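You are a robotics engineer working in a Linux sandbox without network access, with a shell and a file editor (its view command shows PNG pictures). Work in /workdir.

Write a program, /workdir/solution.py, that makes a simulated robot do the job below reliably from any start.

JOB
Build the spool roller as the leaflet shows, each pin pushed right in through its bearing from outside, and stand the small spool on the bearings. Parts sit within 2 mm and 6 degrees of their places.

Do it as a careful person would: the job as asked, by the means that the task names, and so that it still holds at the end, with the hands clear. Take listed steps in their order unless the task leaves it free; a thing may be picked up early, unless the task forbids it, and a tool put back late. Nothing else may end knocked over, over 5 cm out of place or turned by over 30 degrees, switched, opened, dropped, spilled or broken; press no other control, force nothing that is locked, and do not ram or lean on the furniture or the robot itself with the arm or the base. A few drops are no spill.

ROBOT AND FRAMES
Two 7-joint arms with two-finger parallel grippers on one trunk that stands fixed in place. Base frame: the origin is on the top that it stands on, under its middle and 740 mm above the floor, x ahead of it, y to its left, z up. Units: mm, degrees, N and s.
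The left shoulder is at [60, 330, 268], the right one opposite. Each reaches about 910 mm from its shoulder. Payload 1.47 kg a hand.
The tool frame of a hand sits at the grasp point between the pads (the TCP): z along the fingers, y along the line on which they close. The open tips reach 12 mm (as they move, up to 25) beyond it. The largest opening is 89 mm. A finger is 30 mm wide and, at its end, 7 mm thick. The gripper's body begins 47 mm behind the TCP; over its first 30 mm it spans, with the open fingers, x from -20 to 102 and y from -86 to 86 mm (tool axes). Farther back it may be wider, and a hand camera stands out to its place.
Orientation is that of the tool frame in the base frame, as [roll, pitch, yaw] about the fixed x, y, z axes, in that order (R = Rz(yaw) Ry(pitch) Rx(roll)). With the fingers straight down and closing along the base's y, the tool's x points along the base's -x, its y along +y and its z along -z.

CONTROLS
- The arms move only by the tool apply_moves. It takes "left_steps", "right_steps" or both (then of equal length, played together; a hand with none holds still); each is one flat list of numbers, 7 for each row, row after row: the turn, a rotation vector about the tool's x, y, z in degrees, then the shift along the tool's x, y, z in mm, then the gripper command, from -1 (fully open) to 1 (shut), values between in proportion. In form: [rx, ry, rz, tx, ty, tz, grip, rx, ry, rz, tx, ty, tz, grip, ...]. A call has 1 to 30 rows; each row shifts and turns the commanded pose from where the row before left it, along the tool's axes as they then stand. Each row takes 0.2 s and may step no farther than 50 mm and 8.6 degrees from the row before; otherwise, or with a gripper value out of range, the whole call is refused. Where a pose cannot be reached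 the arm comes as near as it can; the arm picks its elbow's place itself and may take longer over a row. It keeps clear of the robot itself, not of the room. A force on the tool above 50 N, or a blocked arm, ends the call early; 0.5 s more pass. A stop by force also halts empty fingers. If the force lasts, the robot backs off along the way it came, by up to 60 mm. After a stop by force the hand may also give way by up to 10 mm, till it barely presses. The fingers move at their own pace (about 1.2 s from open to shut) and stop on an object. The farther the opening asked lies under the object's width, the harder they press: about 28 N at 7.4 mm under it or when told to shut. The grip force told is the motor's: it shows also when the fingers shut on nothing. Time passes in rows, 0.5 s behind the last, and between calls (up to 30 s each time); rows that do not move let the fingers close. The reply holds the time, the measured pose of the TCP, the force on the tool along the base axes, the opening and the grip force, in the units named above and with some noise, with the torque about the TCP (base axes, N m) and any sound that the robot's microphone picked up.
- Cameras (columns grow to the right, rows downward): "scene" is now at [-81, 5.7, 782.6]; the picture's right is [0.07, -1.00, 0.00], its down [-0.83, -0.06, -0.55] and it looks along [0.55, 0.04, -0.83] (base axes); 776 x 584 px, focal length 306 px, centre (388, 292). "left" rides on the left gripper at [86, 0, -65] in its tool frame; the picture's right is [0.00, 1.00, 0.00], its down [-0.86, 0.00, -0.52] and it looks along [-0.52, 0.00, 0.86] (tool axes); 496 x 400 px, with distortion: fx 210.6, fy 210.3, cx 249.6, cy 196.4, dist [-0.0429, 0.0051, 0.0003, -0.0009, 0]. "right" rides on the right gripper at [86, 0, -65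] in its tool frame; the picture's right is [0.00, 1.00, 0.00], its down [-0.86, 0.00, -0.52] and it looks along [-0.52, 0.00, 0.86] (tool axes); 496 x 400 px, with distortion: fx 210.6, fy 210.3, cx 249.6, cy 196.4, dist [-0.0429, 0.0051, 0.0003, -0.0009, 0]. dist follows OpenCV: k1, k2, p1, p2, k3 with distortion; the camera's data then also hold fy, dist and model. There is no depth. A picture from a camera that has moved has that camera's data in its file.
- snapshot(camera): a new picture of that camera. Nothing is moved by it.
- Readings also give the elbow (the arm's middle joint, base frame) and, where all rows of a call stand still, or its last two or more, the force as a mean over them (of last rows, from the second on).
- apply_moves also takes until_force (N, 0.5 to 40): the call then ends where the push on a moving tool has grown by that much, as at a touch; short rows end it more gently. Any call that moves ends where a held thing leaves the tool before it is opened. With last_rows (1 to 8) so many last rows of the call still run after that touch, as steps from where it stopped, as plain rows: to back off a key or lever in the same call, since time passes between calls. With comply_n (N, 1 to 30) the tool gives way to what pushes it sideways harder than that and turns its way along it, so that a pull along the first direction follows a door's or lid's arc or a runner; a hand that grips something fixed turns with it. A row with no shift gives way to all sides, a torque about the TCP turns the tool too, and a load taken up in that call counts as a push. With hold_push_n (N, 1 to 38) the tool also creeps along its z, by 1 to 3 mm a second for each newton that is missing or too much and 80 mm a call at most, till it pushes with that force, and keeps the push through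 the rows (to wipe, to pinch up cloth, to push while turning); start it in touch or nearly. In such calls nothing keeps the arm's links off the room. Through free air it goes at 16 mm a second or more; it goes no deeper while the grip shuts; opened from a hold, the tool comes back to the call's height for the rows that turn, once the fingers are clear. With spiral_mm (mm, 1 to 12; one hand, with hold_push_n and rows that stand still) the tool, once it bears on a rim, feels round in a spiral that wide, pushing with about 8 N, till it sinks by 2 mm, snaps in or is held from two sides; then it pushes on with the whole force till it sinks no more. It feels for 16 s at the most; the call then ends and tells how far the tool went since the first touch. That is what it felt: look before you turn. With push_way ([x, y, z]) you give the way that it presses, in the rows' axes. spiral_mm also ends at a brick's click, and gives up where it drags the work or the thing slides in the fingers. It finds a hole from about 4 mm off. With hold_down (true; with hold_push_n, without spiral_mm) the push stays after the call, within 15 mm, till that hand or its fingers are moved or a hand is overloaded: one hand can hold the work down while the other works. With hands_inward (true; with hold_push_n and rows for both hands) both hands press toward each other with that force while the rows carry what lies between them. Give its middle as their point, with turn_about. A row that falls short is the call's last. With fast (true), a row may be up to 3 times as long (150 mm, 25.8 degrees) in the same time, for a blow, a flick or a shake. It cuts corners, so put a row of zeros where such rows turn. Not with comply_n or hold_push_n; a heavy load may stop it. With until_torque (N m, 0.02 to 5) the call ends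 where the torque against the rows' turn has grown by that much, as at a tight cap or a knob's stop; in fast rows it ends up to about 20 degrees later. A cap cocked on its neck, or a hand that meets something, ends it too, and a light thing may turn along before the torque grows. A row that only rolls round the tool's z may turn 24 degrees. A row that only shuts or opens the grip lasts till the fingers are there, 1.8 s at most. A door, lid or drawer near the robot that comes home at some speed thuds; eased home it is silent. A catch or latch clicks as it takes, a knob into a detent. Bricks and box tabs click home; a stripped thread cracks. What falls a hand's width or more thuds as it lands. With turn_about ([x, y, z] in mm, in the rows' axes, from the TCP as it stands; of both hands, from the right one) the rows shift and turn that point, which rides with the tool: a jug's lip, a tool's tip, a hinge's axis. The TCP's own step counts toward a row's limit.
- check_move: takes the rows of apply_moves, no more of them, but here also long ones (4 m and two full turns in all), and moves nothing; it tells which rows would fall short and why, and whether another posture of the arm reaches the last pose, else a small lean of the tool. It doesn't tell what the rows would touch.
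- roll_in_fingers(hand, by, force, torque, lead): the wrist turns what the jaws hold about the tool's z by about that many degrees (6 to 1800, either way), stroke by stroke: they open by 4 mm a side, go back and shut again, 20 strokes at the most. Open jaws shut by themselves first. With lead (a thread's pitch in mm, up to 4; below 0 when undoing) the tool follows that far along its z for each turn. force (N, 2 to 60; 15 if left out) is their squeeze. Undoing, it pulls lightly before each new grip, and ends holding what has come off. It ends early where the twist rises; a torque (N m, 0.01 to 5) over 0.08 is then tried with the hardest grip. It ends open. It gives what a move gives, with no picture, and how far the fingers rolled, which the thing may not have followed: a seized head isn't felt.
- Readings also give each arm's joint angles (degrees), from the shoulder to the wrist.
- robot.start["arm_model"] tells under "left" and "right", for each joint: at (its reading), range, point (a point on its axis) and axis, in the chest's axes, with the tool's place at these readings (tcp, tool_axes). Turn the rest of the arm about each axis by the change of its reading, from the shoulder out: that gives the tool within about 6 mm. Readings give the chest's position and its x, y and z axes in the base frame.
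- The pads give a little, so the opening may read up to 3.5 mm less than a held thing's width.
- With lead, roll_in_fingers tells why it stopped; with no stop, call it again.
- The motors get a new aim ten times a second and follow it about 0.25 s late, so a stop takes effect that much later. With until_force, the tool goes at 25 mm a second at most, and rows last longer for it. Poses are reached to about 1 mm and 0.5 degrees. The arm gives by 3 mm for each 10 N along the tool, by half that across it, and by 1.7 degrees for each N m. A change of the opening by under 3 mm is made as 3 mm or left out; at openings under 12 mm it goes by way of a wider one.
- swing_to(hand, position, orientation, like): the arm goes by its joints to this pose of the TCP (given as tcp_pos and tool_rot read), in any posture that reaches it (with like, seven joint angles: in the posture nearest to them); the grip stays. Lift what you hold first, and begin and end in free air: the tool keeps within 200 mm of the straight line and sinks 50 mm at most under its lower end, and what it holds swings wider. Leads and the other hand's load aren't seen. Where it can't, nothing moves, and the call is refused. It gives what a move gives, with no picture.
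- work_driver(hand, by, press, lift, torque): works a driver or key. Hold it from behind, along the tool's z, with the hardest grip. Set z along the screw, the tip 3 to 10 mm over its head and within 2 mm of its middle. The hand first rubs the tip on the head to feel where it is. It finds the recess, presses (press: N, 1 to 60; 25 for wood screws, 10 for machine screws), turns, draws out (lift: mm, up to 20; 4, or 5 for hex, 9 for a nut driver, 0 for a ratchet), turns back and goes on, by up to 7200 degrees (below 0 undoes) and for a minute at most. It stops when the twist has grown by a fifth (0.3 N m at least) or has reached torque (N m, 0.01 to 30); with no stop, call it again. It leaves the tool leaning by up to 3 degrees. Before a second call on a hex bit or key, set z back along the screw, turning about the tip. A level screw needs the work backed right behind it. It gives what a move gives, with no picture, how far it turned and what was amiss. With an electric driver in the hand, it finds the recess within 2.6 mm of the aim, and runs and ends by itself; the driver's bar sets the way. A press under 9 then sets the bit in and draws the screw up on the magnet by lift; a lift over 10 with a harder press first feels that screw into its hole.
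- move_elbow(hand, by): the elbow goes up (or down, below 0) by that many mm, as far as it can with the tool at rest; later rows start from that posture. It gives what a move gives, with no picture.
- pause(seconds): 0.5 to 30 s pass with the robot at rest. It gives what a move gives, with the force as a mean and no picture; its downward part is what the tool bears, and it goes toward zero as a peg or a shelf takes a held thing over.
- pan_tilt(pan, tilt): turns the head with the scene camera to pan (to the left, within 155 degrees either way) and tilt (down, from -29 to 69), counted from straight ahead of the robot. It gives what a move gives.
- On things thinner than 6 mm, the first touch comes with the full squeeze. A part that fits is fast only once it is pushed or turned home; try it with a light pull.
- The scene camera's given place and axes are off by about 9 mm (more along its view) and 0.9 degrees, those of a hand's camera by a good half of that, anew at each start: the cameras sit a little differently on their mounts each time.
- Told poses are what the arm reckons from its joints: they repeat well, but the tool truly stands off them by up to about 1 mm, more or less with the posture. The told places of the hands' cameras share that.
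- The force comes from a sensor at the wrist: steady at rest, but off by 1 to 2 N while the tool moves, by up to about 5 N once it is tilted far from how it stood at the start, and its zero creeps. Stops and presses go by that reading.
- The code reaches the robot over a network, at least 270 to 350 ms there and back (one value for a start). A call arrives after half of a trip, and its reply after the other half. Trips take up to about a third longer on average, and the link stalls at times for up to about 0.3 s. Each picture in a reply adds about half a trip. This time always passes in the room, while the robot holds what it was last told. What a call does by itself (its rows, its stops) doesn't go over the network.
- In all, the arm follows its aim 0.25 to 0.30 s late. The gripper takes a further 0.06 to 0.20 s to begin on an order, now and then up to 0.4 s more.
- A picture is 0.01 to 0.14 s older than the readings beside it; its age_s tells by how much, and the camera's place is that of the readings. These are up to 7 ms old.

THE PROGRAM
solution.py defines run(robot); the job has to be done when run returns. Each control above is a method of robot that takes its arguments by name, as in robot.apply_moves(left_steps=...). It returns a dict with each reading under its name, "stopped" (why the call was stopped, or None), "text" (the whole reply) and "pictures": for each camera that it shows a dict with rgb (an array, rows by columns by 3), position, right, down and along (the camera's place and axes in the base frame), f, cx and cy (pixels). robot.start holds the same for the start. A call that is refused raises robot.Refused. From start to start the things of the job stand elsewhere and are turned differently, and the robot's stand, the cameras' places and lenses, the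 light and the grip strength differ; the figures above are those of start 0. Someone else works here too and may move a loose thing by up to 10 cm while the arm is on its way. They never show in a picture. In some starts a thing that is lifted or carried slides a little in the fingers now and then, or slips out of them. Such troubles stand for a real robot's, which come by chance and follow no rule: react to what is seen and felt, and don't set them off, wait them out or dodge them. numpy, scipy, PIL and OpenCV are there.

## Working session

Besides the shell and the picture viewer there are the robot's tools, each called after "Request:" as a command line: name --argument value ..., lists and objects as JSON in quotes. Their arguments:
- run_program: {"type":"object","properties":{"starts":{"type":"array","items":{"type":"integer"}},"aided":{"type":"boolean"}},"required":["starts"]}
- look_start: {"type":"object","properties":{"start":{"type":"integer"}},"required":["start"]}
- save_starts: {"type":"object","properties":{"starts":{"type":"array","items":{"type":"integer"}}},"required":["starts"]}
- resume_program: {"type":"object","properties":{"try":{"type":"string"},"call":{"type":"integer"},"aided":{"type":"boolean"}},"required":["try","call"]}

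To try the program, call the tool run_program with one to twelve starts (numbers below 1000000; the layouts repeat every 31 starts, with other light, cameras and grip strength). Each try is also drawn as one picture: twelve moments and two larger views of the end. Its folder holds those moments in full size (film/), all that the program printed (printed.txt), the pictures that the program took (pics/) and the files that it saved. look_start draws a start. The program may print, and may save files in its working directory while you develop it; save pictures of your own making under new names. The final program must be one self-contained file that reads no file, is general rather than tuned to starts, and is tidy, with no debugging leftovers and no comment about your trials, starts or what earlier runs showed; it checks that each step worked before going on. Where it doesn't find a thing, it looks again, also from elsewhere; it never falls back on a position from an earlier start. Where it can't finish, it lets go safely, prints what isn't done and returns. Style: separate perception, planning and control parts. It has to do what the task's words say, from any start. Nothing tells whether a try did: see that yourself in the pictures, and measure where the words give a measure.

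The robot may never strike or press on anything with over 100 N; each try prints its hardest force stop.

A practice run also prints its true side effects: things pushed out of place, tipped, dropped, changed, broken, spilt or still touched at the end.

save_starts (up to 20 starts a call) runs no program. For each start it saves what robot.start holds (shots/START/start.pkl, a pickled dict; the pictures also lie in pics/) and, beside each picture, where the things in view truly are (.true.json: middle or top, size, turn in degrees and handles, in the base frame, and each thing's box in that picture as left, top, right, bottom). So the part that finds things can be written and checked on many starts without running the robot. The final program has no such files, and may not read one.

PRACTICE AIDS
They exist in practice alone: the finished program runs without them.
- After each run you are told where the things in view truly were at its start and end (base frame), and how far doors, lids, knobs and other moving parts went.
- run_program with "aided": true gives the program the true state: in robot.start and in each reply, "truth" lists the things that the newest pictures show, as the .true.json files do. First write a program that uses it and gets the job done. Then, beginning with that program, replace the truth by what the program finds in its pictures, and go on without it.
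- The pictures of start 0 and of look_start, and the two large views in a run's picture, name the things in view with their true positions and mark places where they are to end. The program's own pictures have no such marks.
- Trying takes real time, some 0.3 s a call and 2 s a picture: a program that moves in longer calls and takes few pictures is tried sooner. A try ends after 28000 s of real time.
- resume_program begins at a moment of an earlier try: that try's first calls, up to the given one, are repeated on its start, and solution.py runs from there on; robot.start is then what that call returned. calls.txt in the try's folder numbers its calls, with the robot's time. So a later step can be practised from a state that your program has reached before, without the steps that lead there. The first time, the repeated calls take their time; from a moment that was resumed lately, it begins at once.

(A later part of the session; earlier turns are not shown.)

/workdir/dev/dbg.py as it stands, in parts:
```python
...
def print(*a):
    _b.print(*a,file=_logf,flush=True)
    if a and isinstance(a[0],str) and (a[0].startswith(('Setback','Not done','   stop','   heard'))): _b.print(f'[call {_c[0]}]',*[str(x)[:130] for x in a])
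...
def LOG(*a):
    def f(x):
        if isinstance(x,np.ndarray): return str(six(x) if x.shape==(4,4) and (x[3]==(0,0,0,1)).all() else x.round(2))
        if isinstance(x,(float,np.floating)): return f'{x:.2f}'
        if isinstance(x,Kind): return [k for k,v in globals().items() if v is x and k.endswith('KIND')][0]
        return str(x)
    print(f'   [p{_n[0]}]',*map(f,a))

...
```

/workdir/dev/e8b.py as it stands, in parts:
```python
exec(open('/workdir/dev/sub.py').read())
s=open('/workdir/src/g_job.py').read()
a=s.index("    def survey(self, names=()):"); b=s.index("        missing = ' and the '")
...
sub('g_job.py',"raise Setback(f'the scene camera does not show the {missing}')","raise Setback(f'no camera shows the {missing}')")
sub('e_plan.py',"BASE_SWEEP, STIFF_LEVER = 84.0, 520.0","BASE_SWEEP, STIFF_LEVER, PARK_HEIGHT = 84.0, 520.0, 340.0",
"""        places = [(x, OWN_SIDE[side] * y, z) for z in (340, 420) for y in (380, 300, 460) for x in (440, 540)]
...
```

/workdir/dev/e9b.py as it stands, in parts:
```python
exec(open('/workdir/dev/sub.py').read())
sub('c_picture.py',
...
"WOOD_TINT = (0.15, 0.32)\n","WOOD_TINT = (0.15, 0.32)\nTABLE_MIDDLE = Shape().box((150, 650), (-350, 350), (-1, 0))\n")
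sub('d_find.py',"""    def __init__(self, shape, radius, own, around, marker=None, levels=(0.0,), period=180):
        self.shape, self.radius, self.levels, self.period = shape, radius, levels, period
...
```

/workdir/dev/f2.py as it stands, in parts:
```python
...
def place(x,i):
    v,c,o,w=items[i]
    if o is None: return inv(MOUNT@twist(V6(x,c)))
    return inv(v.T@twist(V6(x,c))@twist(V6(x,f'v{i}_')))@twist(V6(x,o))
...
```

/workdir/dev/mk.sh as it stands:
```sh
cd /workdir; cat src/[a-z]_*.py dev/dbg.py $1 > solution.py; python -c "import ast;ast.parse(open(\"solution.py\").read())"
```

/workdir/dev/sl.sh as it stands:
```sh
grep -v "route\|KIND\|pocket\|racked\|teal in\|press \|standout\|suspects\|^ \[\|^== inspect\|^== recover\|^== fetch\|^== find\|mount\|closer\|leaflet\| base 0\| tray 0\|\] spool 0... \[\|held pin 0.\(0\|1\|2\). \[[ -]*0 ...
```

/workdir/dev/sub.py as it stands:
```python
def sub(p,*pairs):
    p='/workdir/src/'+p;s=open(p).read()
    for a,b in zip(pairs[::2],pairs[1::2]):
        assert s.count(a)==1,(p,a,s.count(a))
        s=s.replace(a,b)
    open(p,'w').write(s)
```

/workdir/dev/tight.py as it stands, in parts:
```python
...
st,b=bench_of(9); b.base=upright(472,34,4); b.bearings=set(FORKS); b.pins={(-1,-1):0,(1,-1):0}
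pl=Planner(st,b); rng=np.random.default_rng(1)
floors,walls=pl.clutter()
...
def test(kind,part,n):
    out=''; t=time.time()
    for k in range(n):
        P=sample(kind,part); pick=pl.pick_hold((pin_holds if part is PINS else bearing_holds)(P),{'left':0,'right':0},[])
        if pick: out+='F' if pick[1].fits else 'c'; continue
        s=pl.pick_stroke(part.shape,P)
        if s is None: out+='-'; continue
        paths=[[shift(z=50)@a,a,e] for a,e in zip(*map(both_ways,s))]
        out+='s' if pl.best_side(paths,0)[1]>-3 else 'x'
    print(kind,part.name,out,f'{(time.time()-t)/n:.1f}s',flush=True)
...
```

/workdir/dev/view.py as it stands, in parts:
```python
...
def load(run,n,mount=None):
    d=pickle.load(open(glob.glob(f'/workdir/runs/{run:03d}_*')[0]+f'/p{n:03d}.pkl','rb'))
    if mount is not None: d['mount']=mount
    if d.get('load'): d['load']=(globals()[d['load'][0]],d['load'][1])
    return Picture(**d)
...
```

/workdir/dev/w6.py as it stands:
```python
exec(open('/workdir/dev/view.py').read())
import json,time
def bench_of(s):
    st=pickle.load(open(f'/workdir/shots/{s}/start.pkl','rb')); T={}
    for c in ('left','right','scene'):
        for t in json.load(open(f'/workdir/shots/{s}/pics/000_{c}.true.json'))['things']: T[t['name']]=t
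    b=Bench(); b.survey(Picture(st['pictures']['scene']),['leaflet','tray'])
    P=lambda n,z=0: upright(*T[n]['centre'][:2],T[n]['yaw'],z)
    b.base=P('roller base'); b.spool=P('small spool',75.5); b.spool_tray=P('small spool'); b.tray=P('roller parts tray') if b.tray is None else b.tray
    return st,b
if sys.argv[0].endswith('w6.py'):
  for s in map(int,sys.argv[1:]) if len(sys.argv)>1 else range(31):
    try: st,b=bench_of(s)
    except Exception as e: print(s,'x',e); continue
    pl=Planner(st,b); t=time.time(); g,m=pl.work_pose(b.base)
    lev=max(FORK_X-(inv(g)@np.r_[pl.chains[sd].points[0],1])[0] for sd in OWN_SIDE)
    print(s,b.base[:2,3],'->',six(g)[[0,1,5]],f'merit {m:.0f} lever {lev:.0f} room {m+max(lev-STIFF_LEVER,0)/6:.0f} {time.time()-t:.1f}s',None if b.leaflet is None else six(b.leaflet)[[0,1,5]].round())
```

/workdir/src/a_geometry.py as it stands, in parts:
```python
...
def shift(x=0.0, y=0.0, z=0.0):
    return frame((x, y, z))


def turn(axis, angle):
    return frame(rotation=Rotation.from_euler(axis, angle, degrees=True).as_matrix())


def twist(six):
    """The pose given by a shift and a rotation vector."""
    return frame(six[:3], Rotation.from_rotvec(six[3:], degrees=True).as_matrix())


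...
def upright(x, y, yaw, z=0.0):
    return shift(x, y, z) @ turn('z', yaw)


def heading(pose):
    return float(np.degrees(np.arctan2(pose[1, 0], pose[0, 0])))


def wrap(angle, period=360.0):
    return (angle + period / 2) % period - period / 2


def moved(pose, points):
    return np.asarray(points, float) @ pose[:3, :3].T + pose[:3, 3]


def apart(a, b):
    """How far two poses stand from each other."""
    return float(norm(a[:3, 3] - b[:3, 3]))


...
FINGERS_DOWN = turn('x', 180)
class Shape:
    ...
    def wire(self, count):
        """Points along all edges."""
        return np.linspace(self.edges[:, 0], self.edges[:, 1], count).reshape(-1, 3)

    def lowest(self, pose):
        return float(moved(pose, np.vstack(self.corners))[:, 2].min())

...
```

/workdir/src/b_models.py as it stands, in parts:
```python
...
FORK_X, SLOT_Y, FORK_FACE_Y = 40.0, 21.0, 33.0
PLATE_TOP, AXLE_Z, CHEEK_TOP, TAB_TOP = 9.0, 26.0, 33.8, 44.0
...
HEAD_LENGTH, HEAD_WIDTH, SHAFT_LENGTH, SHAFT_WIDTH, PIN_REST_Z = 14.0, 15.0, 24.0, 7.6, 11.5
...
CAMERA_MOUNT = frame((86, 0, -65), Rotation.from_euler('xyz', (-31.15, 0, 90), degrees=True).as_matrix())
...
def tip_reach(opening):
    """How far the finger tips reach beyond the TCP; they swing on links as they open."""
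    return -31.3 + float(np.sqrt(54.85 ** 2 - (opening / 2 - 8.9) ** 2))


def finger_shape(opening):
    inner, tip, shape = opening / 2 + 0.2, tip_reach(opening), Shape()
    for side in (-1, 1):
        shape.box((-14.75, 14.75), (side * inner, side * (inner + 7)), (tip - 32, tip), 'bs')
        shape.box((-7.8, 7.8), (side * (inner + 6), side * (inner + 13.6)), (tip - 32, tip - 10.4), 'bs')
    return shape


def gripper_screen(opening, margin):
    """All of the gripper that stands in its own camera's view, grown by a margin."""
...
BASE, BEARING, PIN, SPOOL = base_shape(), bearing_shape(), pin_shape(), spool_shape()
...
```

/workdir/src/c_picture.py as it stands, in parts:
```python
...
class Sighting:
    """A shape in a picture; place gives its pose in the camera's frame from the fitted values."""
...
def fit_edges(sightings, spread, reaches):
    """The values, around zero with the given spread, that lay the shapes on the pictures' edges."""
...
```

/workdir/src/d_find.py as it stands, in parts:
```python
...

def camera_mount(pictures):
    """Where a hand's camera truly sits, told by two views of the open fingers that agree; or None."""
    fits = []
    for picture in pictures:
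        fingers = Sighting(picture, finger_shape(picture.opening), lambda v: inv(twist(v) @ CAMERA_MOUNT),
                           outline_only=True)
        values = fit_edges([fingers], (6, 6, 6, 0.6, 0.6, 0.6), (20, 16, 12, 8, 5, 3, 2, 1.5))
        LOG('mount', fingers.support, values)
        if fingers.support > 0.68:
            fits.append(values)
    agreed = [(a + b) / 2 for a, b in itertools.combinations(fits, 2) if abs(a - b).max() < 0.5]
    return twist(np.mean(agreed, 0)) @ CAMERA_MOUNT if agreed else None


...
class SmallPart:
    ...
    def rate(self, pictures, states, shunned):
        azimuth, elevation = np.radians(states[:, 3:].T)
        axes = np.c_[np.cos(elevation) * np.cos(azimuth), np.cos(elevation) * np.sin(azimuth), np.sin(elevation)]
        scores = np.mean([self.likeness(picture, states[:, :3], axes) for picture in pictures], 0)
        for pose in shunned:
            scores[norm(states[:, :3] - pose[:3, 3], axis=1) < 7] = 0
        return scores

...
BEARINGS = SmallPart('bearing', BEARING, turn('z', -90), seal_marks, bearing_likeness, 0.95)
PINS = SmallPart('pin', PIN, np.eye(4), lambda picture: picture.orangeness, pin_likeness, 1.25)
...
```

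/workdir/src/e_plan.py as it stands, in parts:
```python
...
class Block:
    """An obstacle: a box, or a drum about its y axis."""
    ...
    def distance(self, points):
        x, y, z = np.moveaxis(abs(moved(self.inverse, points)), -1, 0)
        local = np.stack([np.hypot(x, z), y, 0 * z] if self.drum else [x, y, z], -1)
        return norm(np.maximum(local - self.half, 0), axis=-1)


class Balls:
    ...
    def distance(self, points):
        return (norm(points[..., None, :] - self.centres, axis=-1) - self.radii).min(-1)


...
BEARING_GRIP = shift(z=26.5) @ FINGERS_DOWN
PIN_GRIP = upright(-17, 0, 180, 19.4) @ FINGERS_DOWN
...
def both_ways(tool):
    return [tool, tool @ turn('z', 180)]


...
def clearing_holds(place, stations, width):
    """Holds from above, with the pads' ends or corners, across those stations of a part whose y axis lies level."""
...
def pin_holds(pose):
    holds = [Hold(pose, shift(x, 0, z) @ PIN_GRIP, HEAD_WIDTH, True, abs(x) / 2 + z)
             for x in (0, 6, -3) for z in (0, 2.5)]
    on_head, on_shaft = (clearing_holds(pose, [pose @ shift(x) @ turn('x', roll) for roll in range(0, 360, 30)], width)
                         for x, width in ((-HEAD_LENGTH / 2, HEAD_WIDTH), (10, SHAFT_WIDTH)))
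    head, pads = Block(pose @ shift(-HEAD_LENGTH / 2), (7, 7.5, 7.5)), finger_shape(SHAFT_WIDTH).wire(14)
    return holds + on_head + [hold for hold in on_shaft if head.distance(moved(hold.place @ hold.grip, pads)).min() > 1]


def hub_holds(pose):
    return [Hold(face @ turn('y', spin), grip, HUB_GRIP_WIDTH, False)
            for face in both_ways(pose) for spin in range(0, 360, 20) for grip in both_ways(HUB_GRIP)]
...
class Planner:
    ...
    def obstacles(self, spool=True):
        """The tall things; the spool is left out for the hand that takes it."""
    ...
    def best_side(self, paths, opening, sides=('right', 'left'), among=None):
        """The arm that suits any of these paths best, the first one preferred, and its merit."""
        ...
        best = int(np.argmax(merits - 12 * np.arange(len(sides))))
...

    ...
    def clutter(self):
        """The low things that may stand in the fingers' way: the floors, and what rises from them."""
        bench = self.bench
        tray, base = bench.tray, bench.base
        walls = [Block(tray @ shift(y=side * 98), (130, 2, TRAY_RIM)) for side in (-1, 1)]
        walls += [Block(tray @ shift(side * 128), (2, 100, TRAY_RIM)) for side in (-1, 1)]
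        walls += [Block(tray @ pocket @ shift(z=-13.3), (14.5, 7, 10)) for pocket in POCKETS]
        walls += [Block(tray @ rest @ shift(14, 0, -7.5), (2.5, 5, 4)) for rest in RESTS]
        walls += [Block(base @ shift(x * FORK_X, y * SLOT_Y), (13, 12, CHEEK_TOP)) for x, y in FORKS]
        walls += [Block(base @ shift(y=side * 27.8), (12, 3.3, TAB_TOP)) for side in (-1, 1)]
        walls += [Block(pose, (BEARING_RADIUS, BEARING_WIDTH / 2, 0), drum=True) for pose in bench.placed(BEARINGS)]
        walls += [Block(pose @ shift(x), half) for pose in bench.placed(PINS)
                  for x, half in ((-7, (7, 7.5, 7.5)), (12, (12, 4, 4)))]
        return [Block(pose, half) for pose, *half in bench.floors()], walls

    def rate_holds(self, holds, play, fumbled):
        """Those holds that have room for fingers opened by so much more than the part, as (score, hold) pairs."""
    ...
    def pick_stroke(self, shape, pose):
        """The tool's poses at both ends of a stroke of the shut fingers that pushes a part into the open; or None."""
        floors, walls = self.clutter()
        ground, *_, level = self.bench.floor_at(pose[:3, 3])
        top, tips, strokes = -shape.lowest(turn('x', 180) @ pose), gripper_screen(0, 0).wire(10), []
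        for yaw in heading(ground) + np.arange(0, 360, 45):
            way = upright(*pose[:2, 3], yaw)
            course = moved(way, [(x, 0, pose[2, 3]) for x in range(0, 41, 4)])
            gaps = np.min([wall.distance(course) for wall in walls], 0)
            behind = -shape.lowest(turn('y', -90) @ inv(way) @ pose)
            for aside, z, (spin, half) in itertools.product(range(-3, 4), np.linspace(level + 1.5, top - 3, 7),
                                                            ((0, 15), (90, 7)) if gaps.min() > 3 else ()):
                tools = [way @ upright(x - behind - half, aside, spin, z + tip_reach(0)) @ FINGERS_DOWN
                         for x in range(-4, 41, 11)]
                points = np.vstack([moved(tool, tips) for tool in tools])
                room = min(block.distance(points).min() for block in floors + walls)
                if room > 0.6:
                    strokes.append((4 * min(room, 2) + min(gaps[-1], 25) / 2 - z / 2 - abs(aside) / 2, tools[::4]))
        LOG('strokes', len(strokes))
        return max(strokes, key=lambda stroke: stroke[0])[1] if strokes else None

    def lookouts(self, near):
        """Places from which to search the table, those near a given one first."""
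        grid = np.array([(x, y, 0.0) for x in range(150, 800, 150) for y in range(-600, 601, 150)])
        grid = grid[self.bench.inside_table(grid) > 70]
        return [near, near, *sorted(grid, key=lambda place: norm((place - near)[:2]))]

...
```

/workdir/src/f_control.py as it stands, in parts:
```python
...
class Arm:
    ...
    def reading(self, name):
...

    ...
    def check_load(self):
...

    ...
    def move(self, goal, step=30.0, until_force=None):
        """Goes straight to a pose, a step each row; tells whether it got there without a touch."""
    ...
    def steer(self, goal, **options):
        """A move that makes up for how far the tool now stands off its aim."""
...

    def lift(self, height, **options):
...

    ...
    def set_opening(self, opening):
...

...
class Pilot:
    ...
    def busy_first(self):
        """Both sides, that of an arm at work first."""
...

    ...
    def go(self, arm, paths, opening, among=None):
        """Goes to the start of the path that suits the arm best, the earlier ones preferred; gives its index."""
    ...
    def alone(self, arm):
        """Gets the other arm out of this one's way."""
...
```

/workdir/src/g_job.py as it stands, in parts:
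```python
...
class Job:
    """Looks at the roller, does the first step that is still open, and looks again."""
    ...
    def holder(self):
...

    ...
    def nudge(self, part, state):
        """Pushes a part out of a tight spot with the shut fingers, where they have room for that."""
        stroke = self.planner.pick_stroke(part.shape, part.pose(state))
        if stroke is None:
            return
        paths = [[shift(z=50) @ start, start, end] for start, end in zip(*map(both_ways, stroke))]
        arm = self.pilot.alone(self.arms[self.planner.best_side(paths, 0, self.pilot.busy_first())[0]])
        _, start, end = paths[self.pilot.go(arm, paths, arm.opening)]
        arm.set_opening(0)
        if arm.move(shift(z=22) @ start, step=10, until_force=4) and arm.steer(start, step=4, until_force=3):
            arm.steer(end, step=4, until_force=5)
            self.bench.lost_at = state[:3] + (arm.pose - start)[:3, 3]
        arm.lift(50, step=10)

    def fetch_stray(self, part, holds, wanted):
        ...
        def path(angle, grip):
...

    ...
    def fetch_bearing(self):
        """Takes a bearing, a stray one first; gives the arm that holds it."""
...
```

```bash
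cd /workdir; cp -r src bak/src_055; python - <<'EOF'
exec(open('/workdir/dev/sub.py').read())
sub('d_find.py','''def camera_mount(pictures):
    """Where a hand's camera truly sits, told by two views of the open fingers that agree; or None."""
    fits = []
    for picture in pictures:
        fingers = Sighting(picture, finger_shape(picture.opening), lambda v: inv(twist(v) @ CAMERA_MOUNT),
                           outline_only=True)
        values = fit_edges([fingers], (6, 6, 6, 0.6, 0.6, 0.6), (20, 16, 12, 8, 5, 3, 2, 1.5))
        LOG('mount', fingers.support, values)
        if fingers.support > 0.68:
            fits.append(values)
''','''def fit_fingers(picture, seed):
    """How far a hand's camera sits off its drawn place, near a guess, and the share of the fingers that fits."""
    fingers = Sighting(picture, finger_shape(picture.opening), lambda v: inv(twist(seed + v) @ CAMERA_MOUNT),
                       outline_only=True)
    return seed + fit_edges([fingers], (6, 6, 6, 0.6, 0.6, 0.6), (20, 16, 12, 8, 5, 3, 2, 1.5)), fingers.support


def camera_mount(pictures):
    """Where a hand's camera truly sits, told by two views of the open fingers that agree; or None."""
    seeds = [np.r_[place, 0, 0, 0] for place in [(0, 0, 0), *itertools.product((-5, 5), (-5, 5), (-7, 7))]]
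    fits = []
    for picture in pictures:
        values, support = max((fit_fingers(picture, seed) for seed in seeds), key=lambda fit: fit[1])
        LOG('mount', support, values)
        if support > 0.68:
            fits.append(values)
''','''axis=1) < 7] = 0''','''axis=1) < 10] = 0''')
sub('e_plan.py','''    head, pads = Block(pose @ shift(-HEAD_LENGTH / 2), (7, 7.5, 7.5)), finger_shape(SHAFT_WIDTH).wire(14)
    return holds + on_head + [hold for hold in on_shaft if head.distance(moved(hold.place @ hold.grip, pads)).min() > 1]
''','''    head, pads = Block(pose @ shift(-HEAD_LENGTH / 2), (7, 7.5, 7.5)), finger_shape(SHAFT_WIDTH).wire(14)
    on_shaft = [hold for hold in on_shaft if head.distance(moved(hold.place @ hold.grip, pads)).min() > 1]
    middle = pose @ upright((SHAFT_LENGTH - HEAD_LENGTH) / 2, 0, 90)
    on_ends = clearing_holds(pose, both_ways(middle), HEAD_LENGTH + SHAFT_LENGTH)
    return holds + on_head + on_shaft + [hold._replace(cost=hold.cost + 8) for hold in on_ends]
''','''        return [Block(pose, half) for pose, *half in bench.floors()], walls
''','''        return [Block(pose, half) for pose, *half in bench.floors()], walls + self.obstacles(spool=False)
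''')
EOF
(python dev/tight.py rim > /tmp/a.txt 2>&1 &); python dev/tight.py leaflet edge; cat /tmp/a.txt; grep -n "rate_holds\|clutter" src/*.py
```

```text
leaflet pin cccccccccccccccccccccccc 1.0s
leaflet bearing FFFFcFFcFFFcccccFFFFFcFF 2.7s
edge pin cccccccccFcccccccccccccc 0.7s
edge bearing FFFFFFFFFFFFFFFFFFFFFFFF 2.7s
rim pin cccccccccccccccccccccccc 0.7s
rim bearing cccccccccccccccccccccccc 2.7s
src/e_plan.py:298:    def clutter(self):
src/e_plan.py:313:    def rate_holds(self, holds, play, fumbled):
src/e_plan.py:315:        floors, walls = self.clutter()
src/e_plan.py:337:            rated = self.rate_holds(holds, play, fumbled)
src/e_plan.py:349:        floors, walls = self.clutter()
```

```bash
cd /workdir; cat > dev/tight2.py <<'EOF'
exec(open('/workdir/dev/tight.py').read().split("if sys.argv[0].endswith('tight.py')")[0])
def best(part,P):
    H=(pin_holds if part is PINS else bearing_holds)(P); r=pl.rate_holds(H,4,[])
    if not r: return '  -  '
    s,h=max(r,key=lambda x:x[0]); tool=h.place@h.grip
    pts=moved(tool,gripper_screen(h.width+4,0).wire(14)); return f'{min(w.distance(pts).min() for w in walls):.1f}/{h.width:2.0f}'[:6]
if sys.argv[1]=='pin':
  for yaw in (0,10,20,45,90):
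    print('pin yaw',yaw)
    for y in (0,1.5,3): print('  y',y,[best(PINS,b.base@upright(0,0,yaw)@upright(x,y,0,16.5)) for x in (-12,-9,-6,-3,0,3,6)])
else:
  for y in (0,1,2,3,5): print('bearing y',y,[best(BEARINGS,b.base@upright(x,y,rng.uniform(0,15),12.5)@turn('x',90)) for x in (-5,-3,-2,-1,0,1,2,3,5,8)])
EOF
(python dev/tight2.py pin > /tmp/a.txt 2>&1 &); python dev/tight2.py b; cat /tmp/a.txt
```

```text
bearing y 0 ['  -  ', '0.7/22', '  -  ', '0.6/22', '1.5/22', '0.6/22', '  -  ', '  -  ', '  -  ', '  -  ']
bearing y 1 ['  -  ', '  -  ', '  -  ', '0.8/22', '1.2/22', '0.9/22', '  -  ', '  -  ', '  -  ', '  -  ']
bearing y 2 ['  -  ', '0.8/22', '0.3/22', '1.0/22', '1.0/22', '1.2/22', '0.4/22', '  -  ', '  -  ', '  -  ']
bearing y 3 ['  -  ', '  -  ', '  -  ', '0.9/22', '0.6/22', '1.3/22', '0.3/22', '0.7/22', '  -  ', '  -  ']
bearing y 5 ['  -  ', '0.7/22', '1.2/22', '0.8/22', '0.3/22', '0.7/22', '1.4/22', '0.5/22', '  -  ', '  -  ']
pin yaw 0
  y 0 ['4.7/ 8', '4.0/ 8', '1.0/15', '1.0/15', '1.0/15', '1.0/15', '1.0/15']
  y 1.5 ['3.2/ 8', '3.2/ 8', '1.0/ 8', '  -  ', '  -  ', '  -  ', '  -  ']
  y 3 ['1.7/ 8', '1.7/ 8', '1.0/ 8', '  -  ', '  -  ', '  -  ', '  -  ']
pin yaw 10
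  y 0 ['2.7/ 8', '2.2/ 8', '0.9/ 8', '  -  ', '  -  ', '  -  ', '  -  ']
  y 1.5 ['1.3/ 8', '0.7/ 8', '0.9/ 8', '  -  ', '  -  ', '  -  ', '  -  ']
  y 3 ['0.5/ 8', '  -  ', '  -  ', '  -  ', '  -  ', '  -  ', '  -  ']
pin yaw 20
  y 0 ['1.4/ 8', '0.4/ 8', '  -  ', '  -  ', '  -  ', '  -  ', '  -  ']
  y 1.5 ['1.3/ 8', '0.3/ 8', '  -  ', '  -  ', '  -  ', '  -  ', '  -  ']
  y 3 ['  -  ', '  -  ', '  -  ', '  -  ', '  -  ', '  -  ', '  -  ']
pin yaw 45
  y 0 ['1.3/ 8', '  -  ', '1.5/15', '0.8/15', '2.2/15', '  -  ', '1.5/15']
  y 1.5 ['  -  ', '0.5/15', '1.9/15', '1.2/15', '1.2/15', '0.5/15', '1.9/15']
  y 3 ['  -  ', '  -  ', '0.8/15', '0.5/15', '  -  ', '  -  ', '0.8/15']
pin yaw 90
  y 0 ['4.5/ 8', '3.5/15', '3.5/15', '3.5/15', '3.6/15', '1.5/15', '3.5/15']
  y 1.5 ['4.5/ 8', '2.0/15', '2.0/15', '2.0/15', '2.0/15', '1.5/15', '2.0/15']
  y 3 ['4.2/ 8', '1.5/ 8', '0.5/15', '0.5/15', '1.1/15', '0.5/15', '0.5/15']
```

```bash
cd /workdir; python - <<'EOF'
exec(open('/workdir/dev/sub.py').read())
sub('e_plan.py','''        """The tool's poses at both ends of a stroke of the shut fingers that pushes a part into the open; or None."""''',
'''        """Three tool poses along a stroke of the shut fingers that pushes a part into the open; or None."""''',
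'''abs(aside) / 2, tools[::4]))''','''abs(aside) / 2, tools[::2]))''',
'''    def lookouts(self, near):
''','''    def pick_drag(self, shape, pose):
        """Three tool poses by which the finger tips drag a part lying in the base square to its middle; or None."""
        base, walls, tips = self.bench.base, self.clutter()[1], gripper_screen(0, 0).wire(10)
        lying, top = upright(*pose[:2, 3], heading(pose)), -shape.lowest(turn('x', 180) @ pose)
        if apart(lying, base) > FORK_X or top > AXLE_Z:
            return None
        goal, middle, drags = upright(*base[:2, 3], heading(pose)), 0, []
        if shape is PIN:
            squared = heading(pose) - wrap(heading(pose) - heading(base), 90)
            goal, middle = upright(*base[:2, 3], squared) @ shift(-8), -HEAD_LENGTH / 2
        for x, y, spin in itertools.product(range(-6, 7, 2), range(-6, 7, 2), range(0, 180, 15)):
            touch = upright(middle + x, y, spin, top + tip_reach(0)) @ FINGERS_DOWN
            tools = [at @ shift(z=z) @ touch for at, z in ((lying, 2), (lying, -1.2), (goal, -1.2))]
            points = np.vstack([moved(tool, tips) for tool in tools[1:]])
            room = min(wall.distance(points).min() for wall in walls)
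            if room > 0.6:
                drags.append((min(room, 2) - np.hypot(x, y) / 4, tools))
        LOG('drags', len(drags))
        return max(drags, key=lambda drag: drag[0])[1] if drags else None

    def lookouts(self, near):
''')
sub('g_job.py','''        """Pushes a part out of a tight spot with the shut fingers, where they have room for that."""
        stroke = self.planner.pick_stroke(part.shape, part.pose(state))
        if stroke is None:
            return
        paths = [[shift(z=50) @ start, start, end] for start, end in zip(*map(both_ways, stroke))]
        arm = self.pilot.alone(self.arms[self.planner.best_side(paths, 0, self.pilot.busy_first())[0]])
        _, start, end = paths[self.pilot.go(arm, paths, arm.opening)]
        arm.set_opening(0)
        if arm.move(shift(z=22) @ start, step=10, until_force=4) and arm.steer(start, step=4, until_force=3):
            arm.steer(end, step=4, until_force=5)
            self.bench.lost_at = state[:3] + (arm.pose - start)[:3, 3]
        arm.lift(50, step=10)
''','''        """Pushes or drags a part out of a tight spot with the shut fingers, where they have room for that."""
        pose = part.pose(state)
        stroke = self.planner.pick_drag(part.shape, pose) or self.planner.pick_stroke(part.shape, pose)
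        if stroke is None:
            return
        paths = [[shift(z=50) @ path[0], *path] for path in zip(*map(both_ways, stroke))]
        arm = self.pilot.alone(self.arms[self.planner.best_side(paths, 0, self.pilot.busy_first())[0]])
        _, start, middle, end = paths[self.pilot.go(arm, paths, arm.opening)]
        arm.set_opening(0)
        if arm.move(shift(z=22) @ start, step=10, until_force=4) and arm.steer(start, step=4, until_force=3):
            if arm.steer(middle, step=4, until_force=8):
                LOG('middle', inv(middle) @ arm.pose, arm.reading('ft_force'))
                arm.move(end @ inv(middle) @ arm.aim, step=3, until_force=8)
                LOG('end', inv(end) @ arm.pose, arm.reading('ft_force'))
            self.bench.lost_at = state[:3] + (arm.pose - start)[:3, 3]
        arm.lift(50, step=10)
''')
EOF
grep -n "def wrap" -A4 src/a_geometry.py; grep -n "def heading" -A4 src/a_geometry.py
python - <<'EOF'
s=open('/workdir/dev/tight.py').read()
s=s.replace("""        s=pl.pick_stroke(part.shape,P)
        if s is None: out+='-'; continue
        paths=[[shift(z=50)@a,a,e] for a,e in zip(*map(both_ways,s))]
        out+='s' if""","""        d=pl.pick_drag(part.shape,P); s=d or pl.pick_stroke(part.shape,P)
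        if s is None: out+='-'; continue
        paths=[[shift(z=50)@p[0],*p] for p in zip(*map(both_ways,s))]
        out+=('d' if d else 's') if""")
open('/workdir/dev/tight.py','w').write(s)
EOF
python dev/tight.py middle
```

```text
54:def wrap(angle, period=360.0):
55-    return (angle + period / 2) % period - period / 2
56-
57-
58-def moved(pose, points):
50:def heading(pose):
51-    return float(np.degrees(np.arctan2(pose[1, 0], pose[0, 0])))
52-
53-
54-def wrap(angle, period=360.0):
middle pin dcdcc-dcdcddddcddddddddd 1.4s
middle bearing dddddccddddddddcdddddddd 3.4s
```

```bash
cd /workdir; cat > dev/inj3.py <<'EOF'

# practice only: drops parts into the base's middle and at the leaflet's foot
def _inject():
    rng=np.random.default_rng(3); todo={'b':['middle','middle'],'p':['middle','leaflet','middle']}; last=[None]
    def drop(job,arm,where):
        b=job.bench; r=np.random.default_rng(int(abs(b.base[0,3])*100)%1000+len(todo['b'])+len(todo['p']))
        if where=='middle': spots=[b.base@upright(*r.uniform(-7,7,2),r.uniform(0,360),62) for _ in range(8)]
        else: spots=[b.leaflet@upright(r.uniform(-120,120),-88,r.choice([0,180]),45) for _ in range(12)]
        tools=[s@(BEARING_GRIP if arm.load[0] is BEARING else shift(5)@PIN_GRIP) for s in spots]
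        try: k=job.pilot.go(job.pilot.alone(arm),[[shift(z=30)@t,t] for t in tools],arm.opening)
        except NoWay: return
        arm.move(tools[k],step=10,until_force=4)
        arm.set_opening(arm.opening+7); arm.lift(20); arm.set_opening(0)
        print('Setback injected drop',where); arm.check_load()
    ob,op=Job.fit_bearing,Job.fit_pin
    def fb(self,fork):
        if todo['b'] and last[0]!=fork:
            last[0]=fork; drop(self,self.holder() or self.fetch_bearing(),todo['b'].pop())
        return ob(self,fork)
    def fp(self,arm,fork):
        if todo['p'] and last[0]!=('p',len(self.bench.pins)):
            last[0]=('p',len(self.bench.pins)); drop(self,arm,todo['p'].pop())
        return op(self,arm,fork)
    Job.fit_bearing,Job.fit_pin=fb,fp
    oa=Job.allow
    Job.allow=lambda self,most,reason: oa(self,{'too much went wrong':30,'the steps lead nowhere':70}.get(reason,most+4*('cannot get' in reason)),reason)
_inject()
EOF
sh dev/mk.sh dev/inj3.py
```

```text
(no output)
```

Request:
run_program --starts '[9,3,26,13]' --aided true

```text
start 9: the program ran to its end; ended at 1456 s after 764 calls; force stops 0; side effects: none; picture: runs/056_start9/film.png
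truly, at the start (base frame, mm): roller base middle [411.0, 70.0, 22.0], turned 68.0 degrees; skate bearing middle [144.0, -151.0, 21.0], turned 38.0 degrees; axle pin middle [203.0, -226.0, 11.0], turned 38.0 degrees; skate bearing middle [188.0, -117.0, 21.0], turned 38.0 degrees; axle pin middle [247.0, -192.0, 11.0], turned 38.0 degrees; skate bearing middle [232.0, -82.0, 21.0], turned 38.0 degrees; axle pin middle [284.0, -149.0, 11.0], turned 38.0 degrees; skate bearing middle [276.0, -48.0, 21.0], turned 38.0 degrees; axle pin middle [329.0, -115.0, 11.0], turned 38.0 degrees; small spool middle [661.0, 231.0, 76.0], turned 35.0 degrees; leaflet middle [274.0, 238.0, 133.0], turned 78.0 degrees; roller parts tray middle [241.0, -139.0, 9.0], turned 38.0 degrees; small spool tray middle [661.0, 231.0, 8.0], turned 35.0 degrees
truly, at the end (base frame, mm): roller base middle [438.0, 26.0, 22.0], turned -2.0 degrees; skate bearing middle [479.0, 45.0, 25.0], turned 178.0 degrees; axle pin middle [399.0, 56.0, 26.0], turned -2.0 degrees; skate bearing middle [477.0, 4.0, 26.0], turned 178.0 degrees; axle pin middle [479.0, 53.0, 26.0], turned -2.0 degrees; skate bearing middle [399.0, 48.0, 25.0], turned -2.0 degrees; axle pin middle [397.0, -1.0, 26.0], turned 178.0 degrees; skate bearing middle [397.0, 6.0, 26.0], turned -2.0 degrees; axle pin middle [477.0, -4.0, 26.0], turned -2.0 degrees; small spool middle [438.0, 26.0, 96.0], turned -2.0 degrees; leaflet middle [274.0, 238.0, 133.0], turned 78.0 degrees; small spool tray middle [659.0, 231.0, 8.0], turned 35.0 degrees
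[call 55]    stop 55 stopped (right hand): the held thing left the tool; the commanded pose is now the measured one
[call 55]    heard 55 heard: thud
[call 55] Setback: the right arm did not swing through: stopped (right hand): the held thing left the tool; the commanded pose is now the me
[call 141] Setback injected drop middle
[call 141] Setback: the right hand has lost what it held.
[call 296] Setback injected drop middle
[call 296] Setback: the right hand has lost what it held.
[call 339] Setback: the fingers had no room at the pin.
[call 525] Setback injected drop middle
[call 525] Setback: the left hand has lost what it held.
[call 569] Setback: the fingers had no room at the pin.

start 3: the program ran to its end; ended at 323 s after 148 calls; force stops 0; side effects: none; picture: runs/056_start3/film.png
truly, at the start (base frame, mm): roller base middle [446.0, 80.0, 22.0], turned 87.0 degrees; skate bearing middle [398.0, -295.0, 21.0], turned 88.0 degrees; axle pin middle [493.0, -298.0, 11.0], turned 88.0 degrees; skate bearing middle [400.0, -239.0, 21.0], turned 88.0 degrees; axle pin middle [495.0, -243.0, 11.0], turned 88.0 degrees; skate bearing middle [403.0, -183.0, 21.0], turned 88.0 degrees; axle pin middle [488.0, -186.0, 11.0], turned 88.0 degrees; skate bearing middle [405.0, -127.0, 21.0], turned 88.0 degrees; axle pin middle [490.0, -130.0, 11.0], turned 88.0 degrees; small spool middle [483.0, 303.0, 76.0], turned 120.0 degrees; leaflet middle [217.0, 31.0, 133.0], turned 91.0 degrees; small spool tray middle [483.0, 303.0, 8.0], turned 120.0 degrees; roller parts tray middle [451.0, -213.0, 9.0], turned 88.0 degrees
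truly, at the end (base frame, mm): roller base middle [432.0, -377.0, 36.0], turned 87.0 degrees; skate bearing middle [396.0, -293.0, 22.0], turned 84.0 degrees; axle pin middle [492.0, -294.0, 11.0], turned 70.0 degrees; skate bearing middle [400.0, -238.0, 21.0], turned 87.0 degrees; axle pin middle [495.0, -242.0, 11.0], turned 88.0 degrees; skate bearing middle [402.0, -182.0, 21.0], turned 88.0 degrees; axle pin middle [487.0, -186.0, 11.0], turned 88.0 degrees; skate bearing middle [443.0, -391.0, 23.0], turned -95.0 degrees; axle pin middle [490.0, -130.0, 11.0], turned 88.0 degrees; small spool middle [483.0, 303.0, 76.0], turned 120.0 degrees; roller parts tray middle [451.0, -212.0, 9.0], turned 88.0 degrees; small spool tray middle [483.0, 303.0, 8.0], turned 120.0 degrees
call 60] Setback: the right hand has lost what it held.
[call 103] Setback: the fingers met something on their way to the bearing.
[call 112]    heard 112 heard: thud
[call 116] Setback: the right arm finds no way to where it is needed.
[call 117] Setback: the right arm finds no way to where it is needed.
[call 118] Setback: the right arm finds no way to where it is needed.
[call 119] Setback: the right arm finds no way to where it is needed.
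[call 120] Setback: the right arm finds no way to where it is needed.
[call 121] Setback: the right arm finds no way to where it is needed.
[call 122] Setback: the right arm finds no way to where it is needed.
[call 123] Setback: the right arm finds no way to where it is needed.
[call 124] Setback: the right arm finds no way to where it is needed.
[call 125] Setback: the right arm finds no way to where it is needed.
[call 126] Setback: the right arm finds no way to where it is needed.
[call 127] Setback: the right arm finds no way to where it is needed.
[call 128] Setback: the right arm finds no way to where it is needed.
[call 129] Setback: the right arm finds no way to where it is needed.
[call 130] Setback: the right arm finds no way to where it is needed.
[call 131] Setback: the right arm finds no way to where it is needed.
[call 132] Setback: the right arm finds no way to where it is needed.
[call 133] Setback: the right arm finds no way to where it is needed.
[call 134] Setback: the right arm finds no way to where it is needed.
[call 135] Setback: the right arm finds no way to where it is needed.
[call 136] Setback: the right arm finds no way to where it is needed.
[call 137] Setback: the right arm finds no way to where it is needed.
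[call 138] Setback: the right arm finds no way to where it is needed.
[call 139] Setback: the right arm finds no way to where it is needed.
[call 140] Setback: the right arm finds no way to where it is needed.
[call 141] Setback: the right arm finds no way to where it is needed.
[call 142] Setback: the right arm finds no way to where it is needed.
[call 143] Setback: the right arm finds no way to where it is needed.
[call 144] Setback: the right arm finds no way to where it is needed.
[call 144] Not done: too much went wrong. 4 bearings, 4 pins and the spool are not in place.
[call 146] Setback: the right arm finds no way to where it is needed.
[call 147] Setback: the right arm finds no way to where it is needed.
[call 148] Setback: the right arm finds no way to where it is needed.

start 26: the program ran to its end; ended at 1620 s after 769 calls; force stops 0; side effects: none; picture: runs/056_start26/film.png
truly, at the start (base frame, mm): roller base middle [515.0, 77.0, 22.0], turned 101.0 degrees; skate bearing middle [419.0, -306.0, 21.0], turned 94.0 degrees; axle pin middle [514.0, -300.0, 11.0], turned 94.0 degrees; skate bearing middle [415.0, -250.0, 21.0], turned 94.0 degrees; axle pin middle [510.0, -244.0, 11.0], turned 94.0 degrees; skate bearing middle [411.0, -194.0, 21.0], turned 94.0 degrees; axle pin middle [496.0, -189.0, 11.0], turned 94.0 degrees; skate bearing middle [408.0, -139.0, 21.0], turned 94.0 degrees; axle pin middle [492.0, -133.0, 11.0], turned 94.0 degrees; small spool middle [457.0, 369.0, 76.0], turned 64.0 degrees; leaflet middle [209.0, 75.0, 133.0], turned 88.0 degrees; roller parts tray middle [463.0, -219.0, 9.0], turned 94.0 degrees; small spool tray middle [457.0, 369.0, 8.0], turned 64.0 degrees
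truly, at the end (base frame, mm): roller base middle [516.0, 52.0, 22.0], turned 179.0 degrees; axle pin middle [514.0, -300.0, 11.0], turned 94.0 degrees; skate bearing middle [555.0, 30.0, 25.0], turned 179.0 degrees; axle pin middle [510.0, -244.0, 11.0], turned 94.0 degrees; skate bearing middle [476.0, 73.0, 25.0], turned -1.0 degrees; axle pin middle [496.0, -189.0, 11.0], turned 94.0 degrees; skate bearing middle [475.0, 32.0, 25.0], turned -1.0 degrees; axle pin middle [537.0, 55.0, 16.0], turned -6.0 degrees; small spool middle [457.0, 369.0, 76.0], turned 64.0 degrees; small spool tray middle [457.0, 369.0, 8.0], turned 64.0 degrees; roller parts tray middle [463.0, -219.0, 9.0], turned 94.0 degrees
[call 59] Setback injected drop middle
[call 59] Setback: the right hand has lost what it held.
[call 212] Setback injected drop middle
[call 212] Setback: the right hand has lost what it held.
[call 448] Setback injected drop middle
[call 448] Setback: the right hand has lost what it held.
[call 483] Setback: the fingers had no room at the pin.
[call 518] Setback: the fingers had no room at the pin.
[call 553] Setback: the fingers had no room at the pin.
[call 588] Setback: the fingers had no room at the pin.
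[call 623] Setback: the fingers had no room at the pin.
[call 658] Setback: the fingers had no room at the pin.
[call 693] Setback: the fingers had no room at the pin.
[call 728] Setback: the fingers had no room at the pin.
[call 763] Not done: a pin lies where the fingers cannot get at it. 0 bearings, 4 pins and the spool are not in place.

start 13: the program ran to its end; ended at 617 s after 343 calls; force stops 0; side effects: sr base on the floor; sr bearing3 on the floor; picture: runs/056_start13/film.png
truly, at the start (base frame, mm): roller base middle [518.0, -43.0, 22.0], turned 69.0 degrees; skate bearing middle [404.0, -386.0, 21.0], turned 77.0 degrees; axle pin middle [496.0, -407.0, 11.0], turned 77.0 degrees; skate bearing middle [416.0, -331.0, 21.0], turned 77.0 degrees; axle pin middle [509.0, -352.0, 11.0], turned 77.0 degrees; skate bearing middle [428.0, -277.0, 21.0], turned 77.0 degrees; axle pin middle [511.0, -295.0, 11.0], turned 77.0 degrees; skate bearing middle [440.0, -222.0, 21.0], turned 77.0 degrees; axle pin middle [523.0, -241.0, 11.0], turned 77.0 degrees; small spool middle [451.0, 266.0, 76.0], turned 119.0 degrees; leaflet middle [202.0, -45.0, 133.0], turned 94.0 degrees; roller parts tray middle [471.0, -315.0, 9.0], turned 77.0 degrees; small spool tray middle [451.0, 266.0, 8.0], turned 119.0 degrees
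truly, at the end (base frame, mm): roller base middle [843.0, -394.0, -718.0], turned -75.0 degrees; skate bearing middle [404.0, -386.0, 21.0], turned 77.0 degrees; axle pin middle [496.0, -407.0, 11.0], turned 77.0 degrees; skate bearing middle [416.0, -331.0, 21.0], turned 77.0 degrees; axle pin middle [509.0, -352.0, 11.0], turned 77.0 degrees; skate bearing middle [428.0, -277.0, 21.0], turned 77.0 degrees; axle pin middle [511.0, -295.0, 11.0], turned 77.0 degrees; skate bearing middle [832.0, -396.0, -727.0], turned -36.0 degrees; axle pin middle [523.0, -241.0, 11.0], turned 77.0 degrees; small spool middle [451.0, 266.0, 76.0], turned 119.0 degrees; roller parts tray middle [471.0, -315.0, 9.0], turned 77.0 degrees; small spool tray middle [451.0, 266.0, 8.0], turned 119.0 degrees; leaflet middle [204.0, -43.0, 133.0], turned 94.0 degrees
[call 62] Setback injected drop middle
[call 62] Setback: the right hand has lost what it held.
[call 105] Setback: the fingers met something on their way to the bearing.
[call 149] Setback: the fingers met something on their way to the bearing.
[call 194] Setback: the fingers had no room at the bearing.
[call 238] Setback: the fingers met something on their way to the bearing.
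[call 249]    heard 249 heard: thud
[call 250]    heard 250 heard: thud, thud
[call 278] Setback: no camera shows the base.
[call 309] Setback: no camera shows the base.
[call 340] Not done: the base could not be found. 4 bearings, 4 pins and the spool are not in place.
```

```bash
cd /workdir; sh dev/sl.sh 056_start3 | awk '/injected/{f=1} f' | grep -v " go " | head -24; grep -n "route\|BASE_KIND\| base 0\|leaflet 0" runs/056_start3/log.txt | tail -42 | head -22 | cut -c1-190; echo; sh dev/sl.sh 056_start13 | awk '/injected/{f=1} f' | grep -v " go " | head -50
```

```text
Setback injected drop middle
Setback: the right hand has lost what it held.
== fit_bearing [(-1, -1)] t 150.8 call 74
 [p20] stray 0.67 0.76
 measured [444.9 41.8 12.5 15.3 -90. ] truth []
 [p20] holds 16 41.94 right [ 12. -21.2 0. -90. -0. -0. ] 22.00 False 2.00 30.00
Setback: the fingers met something on their way to the bearing.
== survey [] t 215.0 call 109
 heard 112 heard: thud
== survey [] t 228.1 call 116
Setback: the right arm finds no way to where it is needed.
== survey [] t 232.9 call 117
Setback: the right arm finds no way to where it is needed.
== survey [] t 235.8 call 118
Setback: the right arm finds no way to where it is needed.
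== survey [] t 238.7 call 119
Setback: the right arm finds no way to where it is needed.
== survey [] t 241.6 call 120
Setback: the right arm finds no way to where it is needed.
== survey [] t 244.5 call 121
Setback: the right arm finds no way to where it is needed.
== survey [] t 247.3 call 122
Setback: the right arm finds no way to where it is needed.
== survey [] t 250.2 call 123
1:   [p1] leaflet 0.86 [219.54  19.28   0.     0.     0.    89.15]
4:   [p1] route left [440. 380. 340. 180.   0.   0.] [ -7.5  -18.45  -0.01 117.24  -0.01  81.21  -7.51] [0 0] room 30.00
6:   [p1] route right [ 440. -380.  340.  180.    0.    0.] [ -7.43 -18.45  -0.05 117.24  -0.02  81.21  -7.5 ] [0 0] room 30.00
7:   [p2] leaflet 0.89 [220.    21.11   0.     0.     0.    90.15]
8:   [p2] base 0.89 [444.53  66.04   0.     0.     0.    83.78]
12:   [p2] route left [571.96 -80.   130.   151.23 -40.52  62.64] [ 41.61  28.93 -10.53 106.35 -94.33  -1.92  99.59] [0 0] room 30.00
15:   [p3] route left [ 580.   -100.    130.    166.3    -0.     68.88] [ 37.01  32.14   9.81 100.39 -74.69  35.87 103.3 ] [0 0] room 30.00
19:   [p4] route left [440. 380. 340. 180.   0.   0.] [ -7.5  -18.45  -0.01 117.24  -0.01  81.21  -7.51] [0 0] room 30.00
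21:   [p4] route right [ 531.96 -320.    130.   -151.23  -40.52  -62.64] [ -22.32   -1.06   20.91  144.2    99.31   22.22 -123.16] [0 0] room 30.00
24:   [p5] route right [ 500.   -350.    130.    166.3    -0.     68.88] [-42.91  -0.99  36.12 165.51 -10.32 -29.86   4.53] [ 0 40] room 30.00
29:   [p6] route right [441.28  36.22 115.   134.   120.19   0.  ] [ 43.8   18.72   0.04 112.4   -0.02  48.88 -39.95] [0 0] room 29.66
30:   [p7] BASE_KIND 0.85 0.99 [446.18  79.68   0.11   0.19   0.06  87.06]
38:   [p7] route right [ 446.29   79.62   97.11 -130.38 -123.86    0.09] [ 46.67  26.23  -0.07 104.29   0.26  49.52 -40.64] [ 0 40] room 30.00
39:   [p8] BASE_KIND 0.81 1.00 [446.42  79.54   0.22   0.07   0.03  87.11]
43:   [p8] route right [417.62  21.96 115.   178.44  23.65   0.  ] [ 44.48  14.19   0.05 118.9   -0.03  46.91  29.43] [40  0] room 30.00
44:   [p9] BASE_KIND 0.86 1.00 [446.42  29.53  -0.21  -0.04  -0.01  15.21]
51:   [p9] route right [ 464.75 -209.87  200.    179.89   -6.33   -0.  ] [ 16.65  -7.14  -0.13 129.6   -0.03  57.54  20.55] [0 0] room 30.00
62:   [p10] route right [ 404.9  -127.31   97.5   129.72  124.79    0.  ] [ 31.35  -0.8   -0.92 141.81  -0.03  39.   -57.35] [ 0 40] room 30.00
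66:   [p11] route right [442.69  27.15 118.29  -0.03 179.98  -0.06] [  42.96   17.54    0.08  113.49   -0.09   48.97 -136.95] [40 40] room 30.00
72:   [p11] route right [417.47  21.66 115.   178.42  23.83   0.  ] [ 44.47  14.14   0.05 118.97  -0.03  46.89  29.3 ] [0 0] room 30.00
73:   [p12] BASE_KIND 0.82 0.99 [446.56  29.35   0.24  -0.03  -0.05  15.21]
79:   [p12] route right [ 475.51   37.22  115.     23.81 -178.42   -0.  ] [  41.43   23.15    0.05  105.78   -0.03   51.07 -153.73] [0 0] room 30.00

Setback injected drop middle
Setback: the right hand has lost what it held.
== fit_bearing [(-1, -1)] t 141.2 call 76
 [p21] stray 0.90 0.74
 measured [511.7 -31.1 12.5 0.1 90. ] truth [([511.0, -31.0, 13.0], 8.0, 0)]
 [p21] holds 8 31.25 right [ 12. 21.2 0. 0. 127.28 -127.28] 22.00 False 2.00 26.00
Setback: the fingers met something on their way to the bearing.
== fit_bearing [(-1, -1)] t 224.8 call 120
 [p31] stray 0.89 0.77
 measured [511.1 -30.9 12.5 -0.1 90. ] truth [([510.0, -31.0, 13.0], 8.0, 0)]
 [p31] holds 8 32.50 right [12. 21.2 0. 90. -0. -0. ] 22.00 False 2.00 26.00
Setback: the fingers met something on their way to the bearing.
== fit_bearing [(-1, -1)] t 307.8 call 164
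 [p41] stray 0.96 0.82
 measured [502.5 -31.7 12.5 -0.4 90. ] truth [([502.0, -31.0, 13.0], 10.0, 0)]
 [p41] holds 0
 [p41] drags 62
 [p41] middle [-0.7 -0.62 -2.88 -0. 0.1 0.26] [-0.4 -0.8 5.1]
 [p41] end [-2.2 0.33 -2.68 -0.1 -0. 0.16] [-0.8 1. 4.9]
Setback: the fingers had no room at the bearing.
== fit_bearing [(-1, -1)] t 394.6 call 209
 [p50] stray 0.99 0.75
 measured [516.3 -40.9 12.5 -0.5 90. ] truth [([516.0, -40.0, 13.0], 10.0, 0)]
 [p50] holds 40 42.55 right [ 0. 21.2 0. -0. -127.28 127.28] 22.00 False 0.00 30.00
Setback: the fingers met something on their way to the bearing.
== survey [] t 463.3 call 244
 heard 249 heard: thud
 heard 250 heard: thud, thud
== survey [] t 477.1 call 252
Setback: no camera shows the base.
== survey [] t 523.7 call 283
Setback: no camera shows the base.
== survey [] t 570.7 call 314
Not done: the base could not be found. 4 bearings, 4 pins and the spool are not in place.
```

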